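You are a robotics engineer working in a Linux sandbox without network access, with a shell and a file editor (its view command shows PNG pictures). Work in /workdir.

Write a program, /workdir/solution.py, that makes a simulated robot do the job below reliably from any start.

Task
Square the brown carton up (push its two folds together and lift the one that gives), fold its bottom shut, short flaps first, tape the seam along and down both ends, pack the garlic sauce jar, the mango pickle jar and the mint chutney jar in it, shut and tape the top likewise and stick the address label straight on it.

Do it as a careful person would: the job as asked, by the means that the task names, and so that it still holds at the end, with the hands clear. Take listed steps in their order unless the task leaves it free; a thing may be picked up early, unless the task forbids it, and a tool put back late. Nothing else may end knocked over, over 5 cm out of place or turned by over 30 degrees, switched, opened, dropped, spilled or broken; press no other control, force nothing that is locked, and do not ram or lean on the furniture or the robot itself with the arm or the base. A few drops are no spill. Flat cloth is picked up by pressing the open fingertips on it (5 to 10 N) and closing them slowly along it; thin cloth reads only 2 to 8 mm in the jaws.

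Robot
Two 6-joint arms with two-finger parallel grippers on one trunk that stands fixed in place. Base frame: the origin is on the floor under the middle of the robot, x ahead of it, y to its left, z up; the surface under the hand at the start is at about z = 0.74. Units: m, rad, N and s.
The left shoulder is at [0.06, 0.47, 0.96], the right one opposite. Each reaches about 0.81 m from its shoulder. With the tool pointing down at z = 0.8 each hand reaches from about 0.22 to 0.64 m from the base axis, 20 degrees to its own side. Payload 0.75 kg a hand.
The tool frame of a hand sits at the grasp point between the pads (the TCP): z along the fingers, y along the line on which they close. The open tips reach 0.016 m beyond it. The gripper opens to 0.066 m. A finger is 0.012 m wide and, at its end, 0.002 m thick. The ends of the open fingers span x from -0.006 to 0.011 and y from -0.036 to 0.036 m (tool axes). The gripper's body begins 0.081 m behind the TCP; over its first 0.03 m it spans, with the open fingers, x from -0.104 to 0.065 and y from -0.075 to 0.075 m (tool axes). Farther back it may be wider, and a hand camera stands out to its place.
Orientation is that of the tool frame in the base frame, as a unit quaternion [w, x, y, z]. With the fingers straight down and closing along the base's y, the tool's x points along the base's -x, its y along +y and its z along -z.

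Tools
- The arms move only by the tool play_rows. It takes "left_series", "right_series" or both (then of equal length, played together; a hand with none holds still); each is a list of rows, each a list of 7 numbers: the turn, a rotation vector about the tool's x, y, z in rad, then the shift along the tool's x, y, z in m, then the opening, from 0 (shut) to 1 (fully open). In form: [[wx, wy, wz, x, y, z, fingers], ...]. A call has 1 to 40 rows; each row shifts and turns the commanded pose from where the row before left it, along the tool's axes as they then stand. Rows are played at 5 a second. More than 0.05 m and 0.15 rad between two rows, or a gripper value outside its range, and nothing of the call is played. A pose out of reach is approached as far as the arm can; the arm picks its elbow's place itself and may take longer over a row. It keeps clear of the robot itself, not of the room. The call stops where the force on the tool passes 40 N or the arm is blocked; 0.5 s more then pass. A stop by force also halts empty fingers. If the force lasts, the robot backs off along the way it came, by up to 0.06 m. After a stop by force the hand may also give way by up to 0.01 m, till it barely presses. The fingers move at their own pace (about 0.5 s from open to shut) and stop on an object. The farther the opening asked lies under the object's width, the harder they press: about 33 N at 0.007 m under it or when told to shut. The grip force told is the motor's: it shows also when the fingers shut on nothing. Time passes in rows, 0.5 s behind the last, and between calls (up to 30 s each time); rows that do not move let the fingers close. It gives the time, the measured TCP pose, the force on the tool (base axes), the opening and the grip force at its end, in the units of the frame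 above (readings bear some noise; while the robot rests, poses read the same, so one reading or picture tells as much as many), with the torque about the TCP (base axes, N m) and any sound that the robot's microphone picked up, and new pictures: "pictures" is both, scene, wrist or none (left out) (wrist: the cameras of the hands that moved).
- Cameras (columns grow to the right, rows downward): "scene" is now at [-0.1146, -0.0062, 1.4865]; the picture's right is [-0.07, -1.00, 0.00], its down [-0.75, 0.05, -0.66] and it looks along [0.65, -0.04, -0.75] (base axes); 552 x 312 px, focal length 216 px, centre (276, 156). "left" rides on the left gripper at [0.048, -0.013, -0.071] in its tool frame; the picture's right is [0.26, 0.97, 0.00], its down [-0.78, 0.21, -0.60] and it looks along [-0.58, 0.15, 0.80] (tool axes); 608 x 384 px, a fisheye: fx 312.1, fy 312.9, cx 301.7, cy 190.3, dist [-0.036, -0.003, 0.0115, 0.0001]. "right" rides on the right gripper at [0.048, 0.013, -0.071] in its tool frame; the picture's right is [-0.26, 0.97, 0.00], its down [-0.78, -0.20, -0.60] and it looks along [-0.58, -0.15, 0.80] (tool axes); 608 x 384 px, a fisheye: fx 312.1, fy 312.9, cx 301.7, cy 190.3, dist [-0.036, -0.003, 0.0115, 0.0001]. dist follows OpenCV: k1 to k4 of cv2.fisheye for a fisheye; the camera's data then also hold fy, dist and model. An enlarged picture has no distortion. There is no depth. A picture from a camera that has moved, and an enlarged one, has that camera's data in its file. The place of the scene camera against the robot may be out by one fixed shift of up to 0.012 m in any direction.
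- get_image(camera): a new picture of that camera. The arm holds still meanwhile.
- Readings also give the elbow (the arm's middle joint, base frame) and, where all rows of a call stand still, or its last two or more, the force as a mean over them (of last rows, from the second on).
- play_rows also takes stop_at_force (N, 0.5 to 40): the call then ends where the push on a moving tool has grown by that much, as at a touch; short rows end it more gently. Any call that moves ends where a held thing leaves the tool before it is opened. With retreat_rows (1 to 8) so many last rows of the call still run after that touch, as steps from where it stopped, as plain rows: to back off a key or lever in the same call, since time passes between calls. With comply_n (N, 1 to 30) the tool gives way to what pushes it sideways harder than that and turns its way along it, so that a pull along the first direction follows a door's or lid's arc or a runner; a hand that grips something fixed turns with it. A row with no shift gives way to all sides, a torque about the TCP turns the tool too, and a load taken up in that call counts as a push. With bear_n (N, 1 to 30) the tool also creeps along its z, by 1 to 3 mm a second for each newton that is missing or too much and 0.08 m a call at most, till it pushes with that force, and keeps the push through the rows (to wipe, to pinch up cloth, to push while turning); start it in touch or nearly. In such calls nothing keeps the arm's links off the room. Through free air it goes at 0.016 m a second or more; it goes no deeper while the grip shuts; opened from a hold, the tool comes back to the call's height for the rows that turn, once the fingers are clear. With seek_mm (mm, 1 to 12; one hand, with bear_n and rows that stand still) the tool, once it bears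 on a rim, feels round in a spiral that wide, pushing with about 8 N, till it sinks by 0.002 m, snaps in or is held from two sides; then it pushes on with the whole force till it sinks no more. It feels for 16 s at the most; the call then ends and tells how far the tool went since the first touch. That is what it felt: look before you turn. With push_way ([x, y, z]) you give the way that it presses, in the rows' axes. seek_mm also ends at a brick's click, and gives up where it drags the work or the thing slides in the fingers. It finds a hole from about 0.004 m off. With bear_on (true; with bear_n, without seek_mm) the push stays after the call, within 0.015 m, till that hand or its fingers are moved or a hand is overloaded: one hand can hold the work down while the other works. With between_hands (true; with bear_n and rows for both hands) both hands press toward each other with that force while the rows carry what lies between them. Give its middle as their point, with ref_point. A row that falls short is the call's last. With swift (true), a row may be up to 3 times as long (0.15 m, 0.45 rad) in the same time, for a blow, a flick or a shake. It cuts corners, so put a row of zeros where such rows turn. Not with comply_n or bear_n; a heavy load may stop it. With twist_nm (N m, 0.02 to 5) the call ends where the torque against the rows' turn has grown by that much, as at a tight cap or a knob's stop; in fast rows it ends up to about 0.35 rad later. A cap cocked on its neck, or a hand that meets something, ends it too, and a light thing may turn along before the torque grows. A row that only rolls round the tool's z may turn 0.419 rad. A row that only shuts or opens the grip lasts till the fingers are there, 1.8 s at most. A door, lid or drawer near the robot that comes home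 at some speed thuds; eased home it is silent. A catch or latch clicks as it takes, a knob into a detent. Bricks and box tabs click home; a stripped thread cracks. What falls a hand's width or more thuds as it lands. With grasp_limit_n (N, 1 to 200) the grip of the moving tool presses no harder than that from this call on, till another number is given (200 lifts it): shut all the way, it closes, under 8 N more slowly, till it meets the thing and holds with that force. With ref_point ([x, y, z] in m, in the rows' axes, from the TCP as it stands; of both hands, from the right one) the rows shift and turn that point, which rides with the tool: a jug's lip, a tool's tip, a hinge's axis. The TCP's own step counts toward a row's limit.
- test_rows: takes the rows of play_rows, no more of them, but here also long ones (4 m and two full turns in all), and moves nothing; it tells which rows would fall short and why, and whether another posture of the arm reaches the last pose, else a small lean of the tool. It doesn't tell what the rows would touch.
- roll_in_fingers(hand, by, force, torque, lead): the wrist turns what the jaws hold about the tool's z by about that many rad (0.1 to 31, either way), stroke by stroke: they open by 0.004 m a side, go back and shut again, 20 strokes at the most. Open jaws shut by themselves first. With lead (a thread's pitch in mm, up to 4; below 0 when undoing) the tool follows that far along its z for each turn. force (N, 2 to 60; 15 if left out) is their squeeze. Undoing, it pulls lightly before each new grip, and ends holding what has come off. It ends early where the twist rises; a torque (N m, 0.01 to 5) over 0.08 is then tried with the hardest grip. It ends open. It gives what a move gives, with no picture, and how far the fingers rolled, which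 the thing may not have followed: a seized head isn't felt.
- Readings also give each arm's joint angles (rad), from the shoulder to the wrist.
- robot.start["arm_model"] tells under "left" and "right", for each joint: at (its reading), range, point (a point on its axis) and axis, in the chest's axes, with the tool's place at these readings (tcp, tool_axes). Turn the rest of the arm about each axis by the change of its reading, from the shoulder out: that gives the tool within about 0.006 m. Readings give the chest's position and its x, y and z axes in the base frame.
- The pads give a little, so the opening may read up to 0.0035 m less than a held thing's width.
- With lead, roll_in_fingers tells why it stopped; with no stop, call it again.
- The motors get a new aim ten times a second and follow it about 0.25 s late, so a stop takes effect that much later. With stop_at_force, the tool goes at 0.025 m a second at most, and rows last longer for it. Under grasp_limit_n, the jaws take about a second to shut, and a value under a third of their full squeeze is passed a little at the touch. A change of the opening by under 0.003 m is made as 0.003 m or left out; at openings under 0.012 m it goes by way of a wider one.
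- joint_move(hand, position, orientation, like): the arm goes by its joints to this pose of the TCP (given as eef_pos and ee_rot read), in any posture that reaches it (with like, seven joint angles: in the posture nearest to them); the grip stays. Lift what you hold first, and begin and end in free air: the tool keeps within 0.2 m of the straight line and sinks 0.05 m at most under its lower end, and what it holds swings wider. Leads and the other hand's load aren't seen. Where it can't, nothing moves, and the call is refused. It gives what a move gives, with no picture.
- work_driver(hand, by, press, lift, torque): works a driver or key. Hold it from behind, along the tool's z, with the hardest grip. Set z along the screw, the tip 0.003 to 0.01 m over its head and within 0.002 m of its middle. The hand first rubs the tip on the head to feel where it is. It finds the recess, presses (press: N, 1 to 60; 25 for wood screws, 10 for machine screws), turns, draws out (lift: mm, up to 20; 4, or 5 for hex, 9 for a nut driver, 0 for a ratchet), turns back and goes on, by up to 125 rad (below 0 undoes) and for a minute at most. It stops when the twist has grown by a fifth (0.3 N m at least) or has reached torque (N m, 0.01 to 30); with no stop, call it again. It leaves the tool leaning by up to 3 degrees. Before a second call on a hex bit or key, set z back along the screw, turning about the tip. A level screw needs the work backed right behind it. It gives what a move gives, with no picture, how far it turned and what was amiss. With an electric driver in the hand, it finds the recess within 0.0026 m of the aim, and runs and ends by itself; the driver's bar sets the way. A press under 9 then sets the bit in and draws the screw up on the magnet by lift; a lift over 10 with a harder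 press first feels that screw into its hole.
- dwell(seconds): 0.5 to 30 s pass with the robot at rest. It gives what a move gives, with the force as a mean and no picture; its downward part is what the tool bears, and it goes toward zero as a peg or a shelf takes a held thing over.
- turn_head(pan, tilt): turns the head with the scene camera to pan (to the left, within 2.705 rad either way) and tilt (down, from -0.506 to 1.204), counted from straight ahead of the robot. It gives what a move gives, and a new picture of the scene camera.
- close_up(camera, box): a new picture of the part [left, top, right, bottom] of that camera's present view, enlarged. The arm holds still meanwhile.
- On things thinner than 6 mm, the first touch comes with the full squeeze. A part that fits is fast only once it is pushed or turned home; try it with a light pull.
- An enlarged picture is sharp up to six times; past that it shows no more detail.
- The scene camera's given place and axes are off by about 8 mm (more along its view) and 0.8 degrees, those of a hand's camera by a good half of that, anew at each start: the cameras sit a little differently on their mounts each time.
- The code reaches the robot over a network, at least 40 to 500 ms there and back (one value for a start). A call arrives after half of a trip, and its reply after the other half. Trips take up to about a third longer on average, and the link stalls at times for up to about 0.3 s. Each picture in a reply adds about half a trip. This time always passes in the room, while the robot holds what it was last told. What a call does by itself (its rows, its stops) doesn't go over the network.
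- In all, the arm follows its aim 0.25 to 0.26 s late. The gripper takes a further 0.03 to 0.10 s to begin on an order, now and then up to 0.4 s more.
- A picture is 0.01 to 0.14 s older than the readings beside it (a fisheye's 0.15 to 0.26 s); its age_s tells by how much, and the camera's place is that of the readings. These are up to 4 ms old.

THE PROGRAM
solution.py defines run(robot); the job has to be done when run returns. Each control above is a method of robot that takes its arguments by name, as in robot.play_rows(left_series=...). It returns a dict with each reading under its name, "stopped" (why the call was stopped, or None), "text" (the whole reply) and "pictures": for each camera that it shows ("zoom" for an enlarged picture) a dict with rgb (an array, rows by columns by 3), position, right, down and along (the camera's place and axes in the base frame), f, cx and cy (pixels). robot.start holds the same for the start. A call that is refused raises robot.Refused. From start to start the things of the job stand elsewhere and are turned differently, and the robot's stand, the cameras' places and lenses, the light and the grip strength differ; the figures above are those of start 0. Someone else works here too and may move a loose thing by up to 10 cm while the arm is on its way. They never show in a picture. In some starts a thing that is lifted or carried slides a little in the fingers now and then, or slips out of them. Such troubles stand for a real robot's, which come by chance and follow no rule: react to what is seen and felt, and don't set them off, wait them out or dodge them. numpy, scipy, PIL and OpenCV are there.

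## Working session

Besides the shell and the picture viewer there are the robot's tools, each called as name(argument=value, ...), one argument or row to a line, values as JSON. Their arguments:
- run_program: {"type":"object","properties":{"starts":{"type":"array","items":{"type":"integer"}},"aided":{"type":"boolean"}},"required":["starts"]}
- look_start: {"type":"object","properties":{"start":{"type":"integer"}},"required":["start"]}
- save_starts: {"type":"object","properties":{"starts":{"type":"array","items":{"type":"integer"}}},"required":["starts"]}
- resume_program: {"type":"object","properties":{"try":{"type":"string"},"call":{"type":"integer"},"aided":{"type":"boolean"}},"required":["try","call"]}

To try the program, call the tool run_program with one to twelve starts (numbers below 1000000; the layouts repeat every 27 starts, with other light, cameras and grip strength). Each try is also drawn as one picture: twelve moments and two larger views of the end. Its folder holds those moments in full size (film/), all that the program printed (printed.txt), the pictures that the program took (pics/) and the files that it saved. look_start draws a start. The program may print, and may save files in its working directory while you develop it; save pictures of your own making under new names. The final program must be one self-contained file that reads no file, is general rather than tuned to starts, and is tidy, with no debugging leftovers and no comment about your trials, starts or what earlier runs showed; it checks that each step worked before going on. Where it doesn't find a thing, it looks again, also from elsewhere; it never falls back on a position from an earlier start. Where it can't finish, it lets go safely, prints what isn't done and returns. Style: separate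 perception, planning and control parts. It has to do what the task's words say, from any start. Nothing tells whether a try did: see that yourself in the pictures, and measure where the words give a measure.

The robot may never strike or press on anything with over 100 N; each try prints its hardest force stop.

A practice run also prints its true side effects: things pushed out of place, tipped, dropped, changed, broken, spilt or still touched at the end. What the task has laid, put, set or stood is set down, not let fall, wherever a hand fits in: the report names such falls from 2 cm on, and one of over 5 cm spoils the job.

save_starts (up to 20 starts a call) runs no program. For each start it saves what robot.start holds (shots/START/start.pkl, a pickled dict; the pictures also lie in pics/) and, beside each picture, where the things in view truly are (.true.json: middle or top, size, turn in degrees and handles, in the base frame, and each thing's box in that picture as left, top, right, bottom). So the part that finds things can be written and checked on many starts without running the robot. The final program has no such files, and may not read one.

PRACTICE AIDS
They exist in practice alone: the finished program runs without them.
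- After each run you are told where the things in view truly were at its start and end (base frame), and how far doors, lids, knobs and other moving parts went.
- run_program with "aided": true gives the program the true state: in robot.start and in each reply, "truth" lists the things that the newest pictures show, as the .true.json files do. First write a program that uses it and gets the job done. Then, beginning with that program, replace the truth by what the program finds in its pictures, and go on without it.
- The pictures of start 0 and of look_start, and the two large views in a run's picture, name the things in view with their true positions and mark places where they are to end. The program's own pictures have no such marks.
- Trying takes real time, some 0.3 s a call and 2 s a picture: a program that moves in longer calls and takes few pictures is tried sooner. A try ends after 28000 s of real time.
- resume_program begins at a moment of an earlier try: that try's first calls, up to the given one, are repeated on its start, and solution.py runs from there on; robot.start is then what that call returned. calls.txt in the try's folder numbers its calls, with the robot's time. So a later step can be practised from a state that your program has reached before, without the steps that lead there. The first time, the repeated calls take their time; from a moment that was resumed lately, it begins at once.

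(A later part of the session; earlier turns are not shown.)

```bash
cd /workdir && cat src/f_job.py
```

```text
from b_control import *
from d_plan import *

# ======================================================================
# The job
# ======================================================================

OTHER = {"left": "right", "right": "left"}


class Worker:
    """Moves the hands about the table without touching what is known to be on it."""

    def __init__(self, arms, table):
        self.arms, self.table = arms, table
        self.load = {h: None for h in HANDS}

    def balls(self, hand, q=None, opening=None):
        arm = self.arms.arm[hand]
        return arm_balls(hand, arm.aim if q is None else q, arm.opening if opening is None else opening, self.load[hand])

    def go(self, left=None, right=None, grips=None):
        """Bring the arms to these joint angles by free ways, together where that is safe."""
        goals = {h: q for h, q in zip(HANDS, (left, right)) if q is not None}
        grips = {h: (grips or {}).get(h, self.arms.arm[h].opening) for h in HANDS}
        wide = {h: max(grips[h], self.arms.arm[h].opening) for h in HANDS}
        blocks = self.table.blocks() + [self.table.carton.block(), TABLE_TOP]
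        for order in itertools.permutations(goals):
            where, routes = {h: self.arms.arm[h].aim for h in HANDS}, {}
            try:
                for h in order:
                    other = self.balls(OTHER[h], where[OTHER[h]], wide[OTHER[h]])

                    def gap(q):
                        balls = self.balls(h, q, wide[h])
                        return min(room_gap(balls, blocks), own_gap(h, balls), ball_gap(balls, other))

                    routes[h] = find_route(where[h], goals[h], gap)
                    where[h] = goals[h]
                break
            except Trouble:
                routes = None
        if routes is None:
            raise Trouble("there is no free way for the arms")
        swept = [np.vstack([self.balls(h, q, wide[h]) for a, b in zip([self.arms.arm[h].aim] + r, r) for q in between(a, b, 0.2)])
                 for h, r in routes.items()]
        turns = [routes] if len(routes) == 2 and ball_gap(*swept) > 0.02 else [{h: r} for h, r in routes.items()]
        for turn in turns:
            if not self.arms.swing(**turn, grips=grips):
                raise Trouble("an arm was stopped on its way")

    def home(self, *hands):
        self.go(**{h: postures(h, HOME[h])[0] for h in hands or HANDS})


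class Job(Worker):
    """The steps of the job."""

    def roll_over(self, path, ways, force=10.0):
        """Take the carton between both hands and lead it through these states."""
        arms = self.arms
        arms.note("roll", *ways)
        self.go(*[way.path[0] for way in ways], grips={way.hand: way.grips[0] for way in ways})
        pushes = np.array([c.K[:3, 0] * force * (gap == 0) for c, gap in squeeze_steps(path)])
        left, right = (arms.bearing(way.hand, way.poses, side * pushes) for way, side in zip(ways, (1, -1)))
        arms.watch(left[1:], right[1:], speed=0.07)
        self.table.carton = path[-1]
        self.home()
        self.table.find_carton()

    def carry(self, path, way):
        """Pinch a flap and lead the carton through these states."""
        arms, hand = self.arms, way.hand
        arms.note("carry", way)
        self.home(OTHER[hand])
        self.go(**{hand: way.path[0]}, grips={hand: way.grips[0]})
        arms.settle(hand)
        arms.move(**{hand: way.poses[1]}, speed=0.08)
        arms.grip(**{hand: 0.0})
        arms.st("pinched %.4f" % arms.gap(hand))
        arms.trace(**{hand: [shifted(T, 0.004 * Z) for T in way.poses[1:-1]]}, speed=0.12)
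        arms.move(**{hand: way.poses[-2]}, speed=0.05)
        arms.st("down")
        arms.grip(**{hand: way.grips[0]})
        arms.move(**{hand: way.poses[-1]}, speed=0.1)
        self.table.carton = path[-1]
        self.home(hand)
        self.table.find_carton()

    def start(self, *ways):
        """Bring the hands to where these ways begin."""
        self.go(**{way.hand: way.path[0] for way in ways}, grips={way.hand: way.grips[0] for way in ways})
        for way in ways:
            self.arms.settle(way.hand)

    def lead(self, ways, first, last=None, speed=0.06):
        """Lead the hands through a stretch of their ways."""
        return self.arms.trace(**{way.hand: way.poses[first:last] for way in ways}, speed=speed,
                               grips={way.hand: way.grips[first:last] for way in ways})

    def fold(self):
        arms, table = self.arms, self.table
        ways = plan_shorts(table.carton, table.blocks())
        arms.note("shorts", *ways)
        self.start(*ways)
        self.lead(ways, 1)
        table.carton = table.carton.but(upper=(0, 60, 0, 60))
        table.find_carton()
        ways = plan_hooks(table.carton, table.blocks())
        arms.note("hooks", *ways)
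        self.start(*ways)
        for i in range(1, 6):
            self.lead(ways, i, i + 1, 0.05)
            arms.st(i)
        across = table.carton.K[:3, 1]
        print(arms.insist({way.hand: way.poses[5] for way in ways}, {"left": across, "right": -across}))
        arms.st("insist")
        self.lead(ways, 6, speed=0.05)
        table.carton = table.carton.but(upper=(20, 80, 20, 80))
        table.find_carton()
        ways = plan_longs(table.carton, table.blocks())
        arms.note("longs", *ways)
        self.start(*ways)
        self.lead(ways, 1, -1, 0.05)
        arms.st("down")
        self.lead(ways, -1)
        table.carton = table.carton.but(upper=AJAR)
        self.home()
        table.find_carton()

    def shift(self, middle, yaw):
        carton = self.table.carton
        path = carton.path_to(carton.placed(middle, yaw))
        flaps, asides = ((8 + NEAR, 8 + FAR), (0.0, 0.04, 0.08))
        self.carry(path, plan_pinch(path, flaps, asides, self.table.blocks())[0])

    def take_jar(self, hand, name, slant):
        arms, table = self.arms, self.table
        way = plan_jar(hand, table.jars[name], slant, table.blocks(but="jar") + [table.carton.block()], table.jar_posts(but=name))[0]
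        arms.note("take " + name, way)
        self.go(**{hand: way.path[0]}, grips={hand: 1.0})
        arms.move(**{hand: shifted(way.poses[1], 0.035 * Z)})
        arms.settle(hand)
        arms.move(**{hand: way.poses[1]}, speed=0.06)
        arms.grip(**{hand: 0.0})
        del table.jars[name]
        arms.move(**{hand: way.poses[0]}, speed=0.1)
        arms.st("lifted %.4f" % arms.gap(hand), [hand])
        self.load[hand] = held_balls(jar_grip(slant), JAR_BALLS)

    def set_jar(self, way):
        arms, hand = self.arms, way.hand
        self.go(**{hand: way.path[0]})
        arms.trace(**{hand: way.poses[1:-1] + [shifted(way.poses[-1], 0.05 * Z)]}, speed=0.12)
        arms.settle(hand)
        arms.move(**{hand: shifted(way.poses[-1], -0.002 * Z)}, speed=0.04)
        arms.st("set", [hand])
        arms.grip(**{hand: way.grips[0]})
        self.load[hand] = None
        arms.trace(**{hand: way.poses[::-1]}, speed=0.12)

    def pack(self):
        table = self.table
        ways = plan_packing(table.carton, table.blocks())
        self.arms.note("pack", *ways)
        relay = plan_relay([way.note[0] for way in ways], table.blocks() + [table.carton.block()], table.edge)
        print("relay", relay)
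        for i, name in enumerate(sorted(table.jars, key=lambda n: table.jars[n][1])):
            self.take_jar("left", name, 20)
            self.set_jar(plan_jar("left", relay, 20, table.blocks() + [table.carton.block()], [])[0])
            table.jars[name] = relay
            self.home("left")
            table.find_jar(name)
            table.find_carton()
            way = plan_packing(table.carton, table.blocks(but="jar"))[i]
            self.take_jar("right", name, way.note[0])
            self.set_jar(way)
            self.home("right")
            table.check_packed(name, way.note[1])

    def take_gun(self):
        arms = self.arms
        way = plan_gun(self.table.gun, GUN_GRIP, self.table.blocks(but="gun"))
        arms.note("gun", way)
        self.go(right=way.path[0], grips={"right": 0.75})
        arms.move(right=way.poses[1])
        arms.settle("right")
        arms.move(right=way.poses[2], speed=0.05)
        arms.grip(right=0.0)
        self.table.gun_lifted = True
        arms.arm["right"].burden = (GUN_WEIGHT, apply(np.linalg.inv(GUN_GRIP), [0.02, 0, 0]))
        arms.trace(right=way.poses[1::-1], speed=0.1)
        self.gun_grip = self.table.find_gun_grip(GUN_GRIP)
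        self.load["right"] = held_balls(self.gun_grip, GUN_BALLS)

    def return_gun(self):
        arms = self.arms
        way = plan_gun(self.table.gun, self.table.find_gun_grip(self.gun_grip), self.table.blocks())
        self.go(right=way.path[0])
        arms.move(right=way.poses[1], speed=0.1)
        arms.move(right=way.poses[2], speed=0.04)
        arms.arm["right"].burden = None
        arms.move(right=way.poses[2])
        arms.grip(right=0.75)
        self.load["right"], self.table.gun_lifted = None, False
        arms.trace(right=way.poses[1::-1], speed=0.1)

    def hold_lid(self, way, force):
        self.go(left=way.path[0], grips={"left": 1.0})
        self.arms.settle("left")
        self.arms.trace(left=[way.poses[1]] + self.arms.bearing("left", way.poses[1:], -force * Z), speed=0.05)

    def leave_lid(self, way):
        self.arms.trace(left=way.poses[::-1], speed=0.06)

    def tape(self):
        """Lay one strip from the right wall over the seam to the left wall."""
        arms, table = self.arms, self.table
        self.take_gun()
        stroke, first, last = plan_taping(table.carton, self.gun_grip, table.blocks())
        arms.note("tape", stroke, first, last)
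        lid = Lid(table.carton)
        self.go(right=stroke.path[0])
        self.hold_lid(first, 20.0)
        table.carton = table.carton.but(upper=SHUT)
        self.gun_grip = table.find_gun_grip(self.gun_grip)
        poses, pushes = lid.stroke(self.gun_grip)
        roller, outward = apply(np.linalg.inv(self.gun_grip), ROLLER), lid.T[:3, 0]

        def roll(first, last):
            harder = 1.0
            for i in range(len(poses))[first:last]:
                if not pushes[i].any():
                    harder = 1.0
                for more in (0.0, 0.3, 0.3) if pushes[i].any() and i != lid.CROSSED else (0.0,):
                    arms.heard, harder = [], harder + more
                    arms.trace(right=arms.bearing("right", poses[i:i + 1], pushes[i] * harder, roller), speed=0.04)
                    arms.gun_note("%d %.1f" % (i, harder), lid, self.gun_grip)
                    if "rip" in arms.heard:
                        break

        roll(1, lid.FIRST)
        arms.settle("right", 0.01 * outward)
        roll(lid.FIRST, lid.TACKED)
        self.leave_lid(first)
        self.home("left")
        roll(lid.TACKED, lid.CROSSED)
        self.hold_lid(last, 20.0)
        roll(lid.CROSSED, lid.OVER)
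        arms.settle("right", 0.008 * Z)
        roll(lid.OVER, None)
        self.leave_lid(last)
        self.home("left")
        self.return_gun()
        self.home("right")
        table.find_carton()
```

```bash
cd /workdir && cat dev.py && cat solution.py && cat tmp/ds.py
```

```text
import sys,time,pickle
sys.path.insert(0,'/workdir/src')
from b_control import *
from lib import project,ray,hit
np.set_printoptions(precision=4,suppress=True,linewidth=170)
class Dev(Arms):
    def __init__(s,robot,state=None):
        s.heard=[];s.truth={};s.scene=robot.start.get('pictures',{}).get('scene');s.take(robot.start);s.ncall=0
        if state is None: Arms.__init__(s,robot)
        else:
            s.robot=robot;s.halted=None;d=pickle.load(open(state,'rb'));s.arm=d['arm'];s.scene=d['scene'];s.truth={**d['truth'],**s.truth};s.mem=d.get('mem')
            for h in HANDS:s.arm[h].__dict__={**Arm(h).__dict__,**s.arm[h].__dict__}
    def take(s,r):
        for t in r.get('truth') or []: s.truth[t['name']]=t
        Arms.take(s,{'text':'',**r})
        ex=[l for l in r.get('text','').split('\n') if l and not l.startswith(('time_s','left_','right_','chest','head pan','stops so far','left joints','right joints','stopped','truth','picture','Picture'))]
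        ex=[e for e in ex if not e.startswith('heard')]
        if ex and getattr(s,'verbose',True) and 'left_eef_pos' in r and r is not getattr(getattr(s,'robot',None),'start',r):print('NOTE',[e[:160] for e in ex][:3])
        return r
    def save(s,name,/,**mem):
        pickle.dump(dict(arm=s.arm,scene={k:v for k,v in s.scene.items() if k!='rgb'},truth=s.truth,mem=mem),open(name+'.pkl','wb'));print('saved',name,'t',s.reading['time_s'])
    def play(s,paths,**kw):
        ok=Arms.play(s,paths,**kw)
        if not ok:print('HALTED',s.halted[:150])
        return ok
    def zoom(s,P,half=0.25):
        c=s.scene;u,v=project(c,P);w=half*c['f']/np.linalg.norm(np.asarray(P)-c['position']);h=w*312/552
        return s.take(s.robot.close_up(camera='scene',box=[float(max(0,u-w)),float(max(0,v-h)),float(min(552,u+w)),float(min(312,v+h))]))
    def pic(s,cam): return s.take(s.robot.get_image(camera=cam))['pictures'][cam]
    def sq(s):
        for t in s.reading.get('truth') or []:
            if t['name'] in('brown carton left wall','brown carton right wall'):return t['now']
            if t['name']=='brown carton back wall':return 180-t['now']
        return -1
    def st(s,tag='',hands=HANDS):
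        T=s.reading.get('truth') or []
        D={''.join(w[0] for w in t['name'].split()[2:4]):t['now'] for t in T if 'now' in t and 'flap' in t['name']}
        c=[t for t in T if t['name']=='brown carton']
        print(tag,'sq=%g'%s.sq(),' '.join('%s=%g'%(k,v) for k,v in sorted(D.items()) if abs(v)>1),*['C%s y%g t%g'%(t['centre'],t['yaw'],t['tilt']) for t in c],*['%s e%s F%s'%(h[0],np.round(s.miss(h)*1e3).astype(int),np.round(s.reading[h+'_wrist_force']).astype(int)) for h in hands])
    def cframe(s):
        c=s.truth['brown carton'];C=np.array(c['centre']);C[2]=0.74;u=heading(c['yaw']);return C,u,np.cross(Z,u)
    def goto(s,left=None,right=None,grips=None):
        return s.swing(**{h:[postures(h,T)[0]] for h,T in zip(HANDS,(left,right)) if T is not None},grips=grips)
def campose(h,pos,tgt,near=None):
    m=1 if h=='right' else -1
    Rt=np.column_stack([unit([-0.26*m,0.97,0]),unit([-0.78,-0.2*m,-0.6]),unit([-0.58,-0.15*m,0.8])])
    al=unit(np.asarray(tgt)-pos);best=None
    for k in range(0,360,10):
        dn=rot(al,k)@unit(np.cross(al,[0.3,0.9,0.1]));Rw=np.column_stack([np.cross(dn,al),dn,al])
        U,_,V=np.linalg.svd(Rw@Rt.T);T=put([0.048,0.013*m,-0.071],pos,U@V)
        for q in postures(h,T)[:1]:
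            if within_limits(q,0.1):
                c=T[2,2]+0.1*abs(q[5])+0.1*abs(q[3])
                if best is None or c<best[0]:best=(c,T)
def best_posture(h,poses):
    best=None
    for q0 in postures(h,poses[0]):
        q=q0;m=9
        for T in poses:
            q=inverse(h,T,q)
            if q is None:m=-9;break
            m=min(m,(q-JOINT_LOW).min(),(JOINT_HIGH-q).min(),abs(q[4])-0.1)
        if best is None or m>best[0]:best=(m,q0)
    return best
def gunpose(p,s,psi):
    t=np.radians(psi);gg=-(np.cos(t)*s+np.sin(t)*Z);ll=-np.sin(t)*s+np.cos(t)*Z
    return put(ROLLER,p,np.column_stack([gg,ll,np.cross(gg,ll)]))

def wzoom(b,h,P,half):
    c=b.pic(h);u,v=project(c,P);w=max(40,half*c['f']/np.linalg.norm(np.asarray(P)-c['position']));hh=w*0.7
    return b.robot.close_up(camera=h,box=[float(max(0,u-w)),float(max(0,v-hh)),float(min(608,u+w)),float(min(384,v+hh))])
def gunfit(t,guess):
    c=np.array(t['centre']);h=np.array(t['handles'][0])-c
    def f(v):
        R=rot_exp(v)@guess[:3,:3]
        return np.r_[(R@[-0.094,-0.017,0]-h)*1e3,np.degrees(np.arccos(R[2,2]))-t['tilt'],((yaw_of(R[:,0])-t['yaw']+180)%360-180)*np.hypot(*R[:2,0])]
    r=least_squares(f,np.zeros(3)+1e-3);return pose(c,rot_exp(r.x)@guess[:3,:3])
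from f_job import *
class TrueTable:
    def __init__(s,b,carton=None):s.b=b;s.carton=carton;s.gun_lifted=False;s.gun=pose([0.477,-0.486,0.767],rot(Z,16));s.fake=type(b.robot).__name__=='Fake';s.skip=('folded white t-shirt', 'folded orange t-shirt');s.edge=0.26;s.jars={k:np.array(t['centre'])-0.033*Z for k,t in b.truth.items() if k.endswith(' jar')}
    def named(s,but=None):
        return {k:Block(pose(t['centre'],rot(Z,t['yaw'])),t['size']) for k,t in s.b.truth.items() if 'size' in t and 'centre' in t and 'brown' not in k and not k.endswith(' jar') and 'address' not in k and 'towel' not in k and k not in s.skip and not(but and but in k) and not('gun' in k and s.gun_lifted)}
    def blocks(s,but=None):return list(s.named(but).values())+([] if but=='jar' else s.jar_posts())
    def jar_posts(s,but=None):return [jar_post(p) for n,p in s.jars.items() if n!=but]
    def find_jar(s,name):
        s.b.zoom(s.jars[name],0.15)
        if not s.fake:p=np.array(s.b.truth[name]['centre'])-0.033*Z;print('jar off by',((p-s.jars[name])*1e3).round());s.jars[name]=p
    def check_packed(s,name,p):
        s.b.zoom(s.carton.K[:3,3],0.2);t=s.b.truth[name];print('packed',name,'off',((np.array(t['centre'])-0.033*Z-p)@s.carton.K[:3,:3]*1e3).round(),'tilt',t['tilt'],any(x['name']==name for x in s.b.reading['truth']))
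    def find_carton(s):
        s.b.zoom(s.carton.K[:3,3],0.22)
        if not s.fake:
            K=carton_pose(s.b,True);K=min([K@pose([0,0,0],R) for R in(np.eye(3),rot(X,180),rot(Y,180),rot(Z,180))],key=lambda T:apart(T,s.carton.K)[1])
            print('carton moved by',((K[:3,3]-s.carton.K[:3,3])*1e3).round(),'yaw %.1f turn %.1f'%(yaw_of(K[:3,0])-s.carton.yaw(),np.degrees(apart(K,s.carton.K)[1])));s.carton=s.carton.but(K=K);s.b.st('   ',[])
    def find_gun_grip(s,H):
        b=s.b;b.zoom(b.pose('right')[:3,3],0.25)
        if s.fake:return H
        G=gunfit(b.truth['red tape gun'],b.pose('right')@np.linalg.inv(H));H=np.linalg.inv(G)@b.pose('right')
        print('H',H[:3,3],H[:3,2],H[:3,1],'beta %.1f'%np.degrees(np.arctan2(H[0,2],-H[2,2])));return H
def _note(s,tag,*ways):print(tag,[(w.note,round(float(w.merit),2)) for w in ways])
def _roll(b,lid,H,poses,i0,i1):
    for i in list(range(len(poses)))[i0:i1]:
        b.heard=[];b.verbose=False;b.trace(right=[poses[i]],speed=0.04);G=np.linalg.inv(lid.T)@b.pose('right')@np.linalg.inv(H);line='%d read %s'%(i,(apply(G,ROLLER)*1e3).round())
        if i in getattr(b,'shots',()):b.zoom(lid.T[:3,3],0.22)
        else:b.take(b.robot.get_image(camera='scene')) if getattr(b,'every',0) else 0
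        if any(t['name']=='red tape gun' for t in b.reading['truth']) and type(b.robot).__name__!='Fake':
            G=gunfit(b.truth['red tape gun'],b.pose('right')@np.linalg.inv(H));Hn=np.linalg.inv(G)@b.pose('right');line+=' true %s beta %.1f'%((apply(np.linalg.inv(lid.T)@G,ROLLER)*1e3).round(),np.degrees(np.arctan2(Hn[0,2],-Hn[2,2])))
        c=b.truth['brown carton'];print(line,'t6 %.2f'%(b.reading['right_torque']@b.pose('right')[:3,2]),b.gap('right'),b.heard,c['centre'][:2],c['yaw']);b.verbose=True
Dev.note=_note;Dev.roll=_roll
def carton_pose(b,quiet=False):
    """Fit the tube's pose to whatever parts the newest truth lists."""
    L={t['name'][13:]:t for t in b.reading['truth'] if t['name'].startswith('brown carton') and 'inside' not in t['name']}
    th=np.radians(b.sq());e=np.array([np.cos(th),-np.sin(th),0])*0.07
    mid={'':np.array([0,0.0018,0])-e,'front':np.array([0,0.0018,0])-e,'back':e-[0,0.0018,0],'left':np.array([-0.1068,0,0]),'right':np.array([0.1068,0,0])}
    M=[];P=[]
    for n,t in L.items():
        w=n.split()
        if not w or w[1]=='wall':M.append(mid[w[0] if w else '']);P.append(t['centre'])
        else:M.append(mid[w[0]]+Z*0.0505*(1 if w[1]=='top' else -1));P.append(t['pivot'])
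    M=np.array(M);P=np.array(P);U,S,V=np.linalg.svd((P-P.mean(0)).T@(M-M.mean(0)));R=U@np.diag([1,1,np.linalg.det(U@V)])@V
    K=pose(P.mean(0)-R@M.mean(0),R)
    if not quiet:print('K',K[:3,3],'yaw %.1f'%yaw_of(K[:3,0]),'z',K[:3,2],'n',len(M),'res %.4f'%np.abs(apply(K,M)-P).max())
    return K
def explain(way,tab):
    names=list(tab.named())
    print(way.hand,way.note,'merit %.2f'%way.merit)
    for q,balls in zip(way.path,way.balls):
        g={n.split()[-2][:5]:room_gap(balls,[bl]) for n,bl in zip(names,tab.blocks())};g['own']=own_gap(way.hand,balls);g['table']=room_gap(balls[FINGERS:],[TABLE_TOP])
        print('   ',q.round(2),'ease %.2f'%ease(way.hand,q),{k:round(float(v),3) for k,v in g.items() if v<0.04})
from e_see import *
def draw(v,poses,halves,scale=1,col=(0,0,255)):
    im=cv2.resize(v.rgb,None,fx=scale,fy=scale,interpolation=cv2.INTER_CUBIC).copy();o,p,w=edge_samples(halves,0.004);W=placed(poses,o,p);d=W-v.T[:3,3];n=np.linalg.norm(d,axis=1)
    vis=first_hits(v.T[:3,3],d/n[:,None],poses,halves)[0]>n-0.001
    for x,y in ((v.project(W[vis])+0.5)*scale-0.5).round().astype(int):
        if 0<=x<im.shape[1] and 0<=y<im.shape[0]:im[y,x]=col
    return im
def show(ims,cols,name='/workdir/tmp/m.png'):
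    H=max(i.shape[0] for i in ims);W=max(i.shape[1] for i in ims);ims=[np.pad(i,((0,H-i.shape[0]),(0,W-i.shape[1]),(0,0))) for i in ims];ims+=[ims[0]*0]*(-len(ims)%cols)
    cv2.imwrite(name,np.vstack([np.hstack(ims[i:i+cols]) for i in range(0,len(ims),cols)])[...,::-1])
def truth_of(n):
    import json
    th={}
    for c in('left','right','scene'):
        for t in json.load(open(f'/workdir/shots/{n}/pics/000_{c}.true.json'))['things']:th[t['name']]=t
    return th

ZERO0={'left':np.radians([-0.1,-0.3,0.3,-0.4,0.1,-2.0]),'right':np.radians([-1.7,-0.6,0.5,4.6,-0.2,-1.8])}
def cal0(b):
    for h in HANDS:b.set_zero(h,ZERO0[h])
def flap_tip(K,end,i,alpha,r,tilt,ysign=1,off=0.0):
    """open fingertips on the outer face of a flap folded by alpha"""
    out=K[:3,:3]@[Y,X,-Y,-X][i];up=end*K[:3,2];t=np.radians(alpha)
    hinge=K[:3,3]+up*(HALF[2]-CARD*(i%2))+out*(HALF[1-i%2]-CARD/2)
    d=up*np.cos(t)-out*np.sin(t);n=out*np.cos(t)+up*np.sin(t)
    R=axes(lean(-out,tilt),x=ysign*out)
    return put([0,0,TIP],hinge+d*r+n*(CARD/2+0.006*abs(R[:,0]@n)+off),R)

def upright(b,quiet=False):
    K=carton_pose(b,quiet);y=yaw_of(K[:3,0]);return pose(K[:3,3],rot(Z,y))
def best(ways,what=''):
    print(what,[(x.note,round(float(x.merit),2)) for x in ways[:4]]);return ways[0]
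class Taper:
    def __init__(s,b,K,H,top=0.913):
        s.b=b;s.K=K;s.H=H;s.s=-K[:3,0];s.c=np.r_[K[:2,3],top];s.seen=set(b.truth);s.fake=type(b.robot).__name__=='Fake'
    def __call__(s,a,up,psi,side=0):return gunpose(s.c+a*s.s+up*Z+side*np.cross(Z,s.s),s.s,psi)@s.H
    def rep(s,t,z=True,at=0.0,half=0.2):
        b=s.b
        if z:b.zoom(s.c+at*s.s,half)
        b.st(t)
        for k,v in b.truth.items():
            if k not in s.seen:print('NEW',v);s.seen.add(k)
        G=b.pose('right')@np.linalg.inv(s.H);p=apply(G,ROLLER)-s.c
        print('     read roller s %.4f r %.4f up %.4f psi %.1f'%(p@s.s,p@np.cross(Z,s.s),p[2],np.degrees(np.arctan2(-G[2,0],-G[:3,0]@s.s))),end=' ')
        if z and not s.fake and any(t['name']=='red tape gun' for t in b.reading['truth']):
            G=gunfit(b.truth['red tape gun'],G);p=apply(G,ROLLER)-s.c;Hn=np.linalg.inv(G)@b.pose('right')
            print('true s %.4f r %.4f up %.4f'%(p@s.s,p@np.cross(Z,s.s),p[2]),'beta %.1f'%np.degrees(np.arctan2(Hn[0,2],-Hn[2,2])),end='')
        print()
def _watch(b,left,right,speed):
    n=getattr(b,'chunk',99)
    for i in range(0,len(left),n):
        b.trace(left[i:i+n],right[i:i+n],speed=speed)
        if n<99:b.st(i)
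Dev.watch=_watch

def _gun_note(b,i,lid,H):
    G=np.linalg.inv(lid.T)@b.pose('right')@np.linalg.inv(H);line='%s read %s'%(i,(apply(G,ROLLER)*1e3).round())
    if any(t['name']=='red tape gun' for t in b.reading['truth']) and type(b.robot).__name__!='Fake':
        G=gunfit(b.truth['red tape gun'],b.pose('right')@np.linalg.inv(H));Hn=np.linalg.inv(G)@b.pose('right');line+=' true %s'%((apply(np.linalg.inv(lid.T)@G,ROLLER)*1e3).round())
    print(line,'t6 %.2f'%(b.reading['right_torque']@b.pose('right')[:3,2]),b.gap('right'),*b.heard)
Dev.gun_note=_gun_note
def tails(b,j,tab):
    K=tab.carton.K
    for h,s in(('left',-1),('right',1)):
        P=apply(K,[s*0.109,0,0.02]);T=campose(h,P+K[:3,:3]@[s*0.15,0.1*(s<0)-0.06*(s>0),0.16],P)
        j.go(**{h:postures(h,T)[0]});wzoom(b,h,P,0.1)
    j.home()
import sys
sys.path.insert(0,'/workdir')
from dev import *
def run(robot):
    b=Dev(robot);b.verbose=False;tab=TrueTable(b,Carton(lying_flat([0.45,-0.1],-90),square=2.0));w=Worker(b,tab)
    M={}
    for h in HANDS:
        c=robot.start['pictures'][h];M[h]=np.linalg.inv(b.pose(h))@View(c).given
    w.home()
    b.take(robot.turn_head(pan=-0.1,tilt=0.9));b.scene=b.reading['pictures']['scene'];D=dict(scene=b.scene,q={h:b.joints(h) for h in HANDS})
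    z=lambda P,half:b.zoom(np.array(P,float),half)['pictures']['zoom']
    D['over']=z([0.48,-0.08,0.76],0.85)
    c=b.truth['brown carton'];u=heading(c['yaw']);P=np.array(c['centre'])+0.07*u
    D['carton']=z(P,0.32);D['jars']=z(b.truth['preserves board']['centre'],0.2);D['label']=z(b.truth['address label']['centre'],0.16)
    D['gun']=z(b.truth['red tape gun']['centre'] if 'red tape gun' in b.truth else P-0.35*Y,0.28)
    D['leaflet']=z(b.truth['carton leaflet']['centre'] if 'carton leaflet' in b.truth else P+0.3*X+0.1*Z,0.4)
    tab.carton=Carton(lying_flat(P,c['yaw']),square=2.0);tab.jars={k:np.array(t['centre'])-0.033*Z for k,t in b.truth.items() if k.endswith(' jar')}
    data=[]
    for h in HANDS:
        for q in plan_views(h,M[h],P,tab.blocks()+[standing(P,c['yaw'],[0.36,0.25,0.05])],w.balls(OTHER[h])):
            w.go(**{h:q});b.take(robot.dwell(seconds=0.5));data.append((h,b.joints(h),b.pic(h),b.pose(h)))
        w.home(h)
    pickle.dump(dict(D,data=data,truth=b.truth),open('cal.pkl','wb'))
import sys;sys.path.insert(0,'/workdir/src')
from e_see import *
import pickle,copy,glob,json
np.set_printoptions(precision=4,suppress=True,linewidth=190)
NS=(102,103,104,105,106,107,108,109,111,112)
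def load(n):
    """dataset, view maker, gauge (truth -> calibrated frame)"""
    d=pickle.load(open(f'/workdir/runs/081_start{n}/cal.pkl','rb'));t=d['truth'];cal=pickle.load(open(f'/workdir/tmp/cal{n}.pkl','rb'))
    tc=t['brown carton'];TK=lying_flat(np.array(tc['centre'])+0.07*heading(tc['yaw']),tc['yaw'])
    D=cal.camera('scene')@np.linalg.inv(cal.given_scene);tint=table_tint([d['over']])
    return d,lambda k:View(d[k],D@camera_pose(d[k]),tint),cal.carton().K@np.linalg.inv(TK.K),cal
def overlay(v,sights,poses,scale=1):
    im=cv2.resize(v.rgb,None,fx=scale,fy=scale,interpolation=cv2.INTER_CUBIC).copy()
    for s in sights:
        o,p,_=s.shape.outline(v,poses)
        for x,y in ((v.project(placed(poses,o,p))+0.5)*scale-0.5).round().astype(int):
            if 0<=x<im.shape[1] and 0<=y<im.shape[0]:im[y,x]=(0,255,255)
    return im
def show(ims,cols,name='/workdir/tmp/m.png'):
    H=max(i.shape[0] for i in ims);W=max(i.shape[1] for i in ims);ims=[np.pad(i,((0,H-i.shape[0]),(0,W-i.shape[1]),(0,0))) for i in ims];ims+=[ims[0]*0]*(-len(ims)%cols)
    cv2.imwrite(name,np.vstack([np.hstack(ims[i:i+cols]) for i in range(0,len(ims),cols)])[...,::-1])
def picture(path):
    j=json.load(open(path[:-4]+'.json'));j['rgb']=cv2.imread(path)[...,::-1].copy();return j
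def draw(v,c,scale=1,col=(0,255,255)):
    poses,halves=c.panels();B=Boxes(halves,0.004);W,px,_=B.edges(v,poses);d=W-v.T[:3,3];n=np.linalg.norm(d,axis=1)
    im=cv2.resize(v.rgb,None,fx=scale,fy=scale,interpolation=cv2.INTER_AREA).copy()
    for x,y in ((px[first_hit(v.T[:3,3],d/n[:,None],poses,halves)>n-0.001]+0.5)*scale-0.5).round().astype(int):
        if 0<=x<im.shape[1] and 0<=y<im.shape[0]:im[y,x]=col
    return im
```

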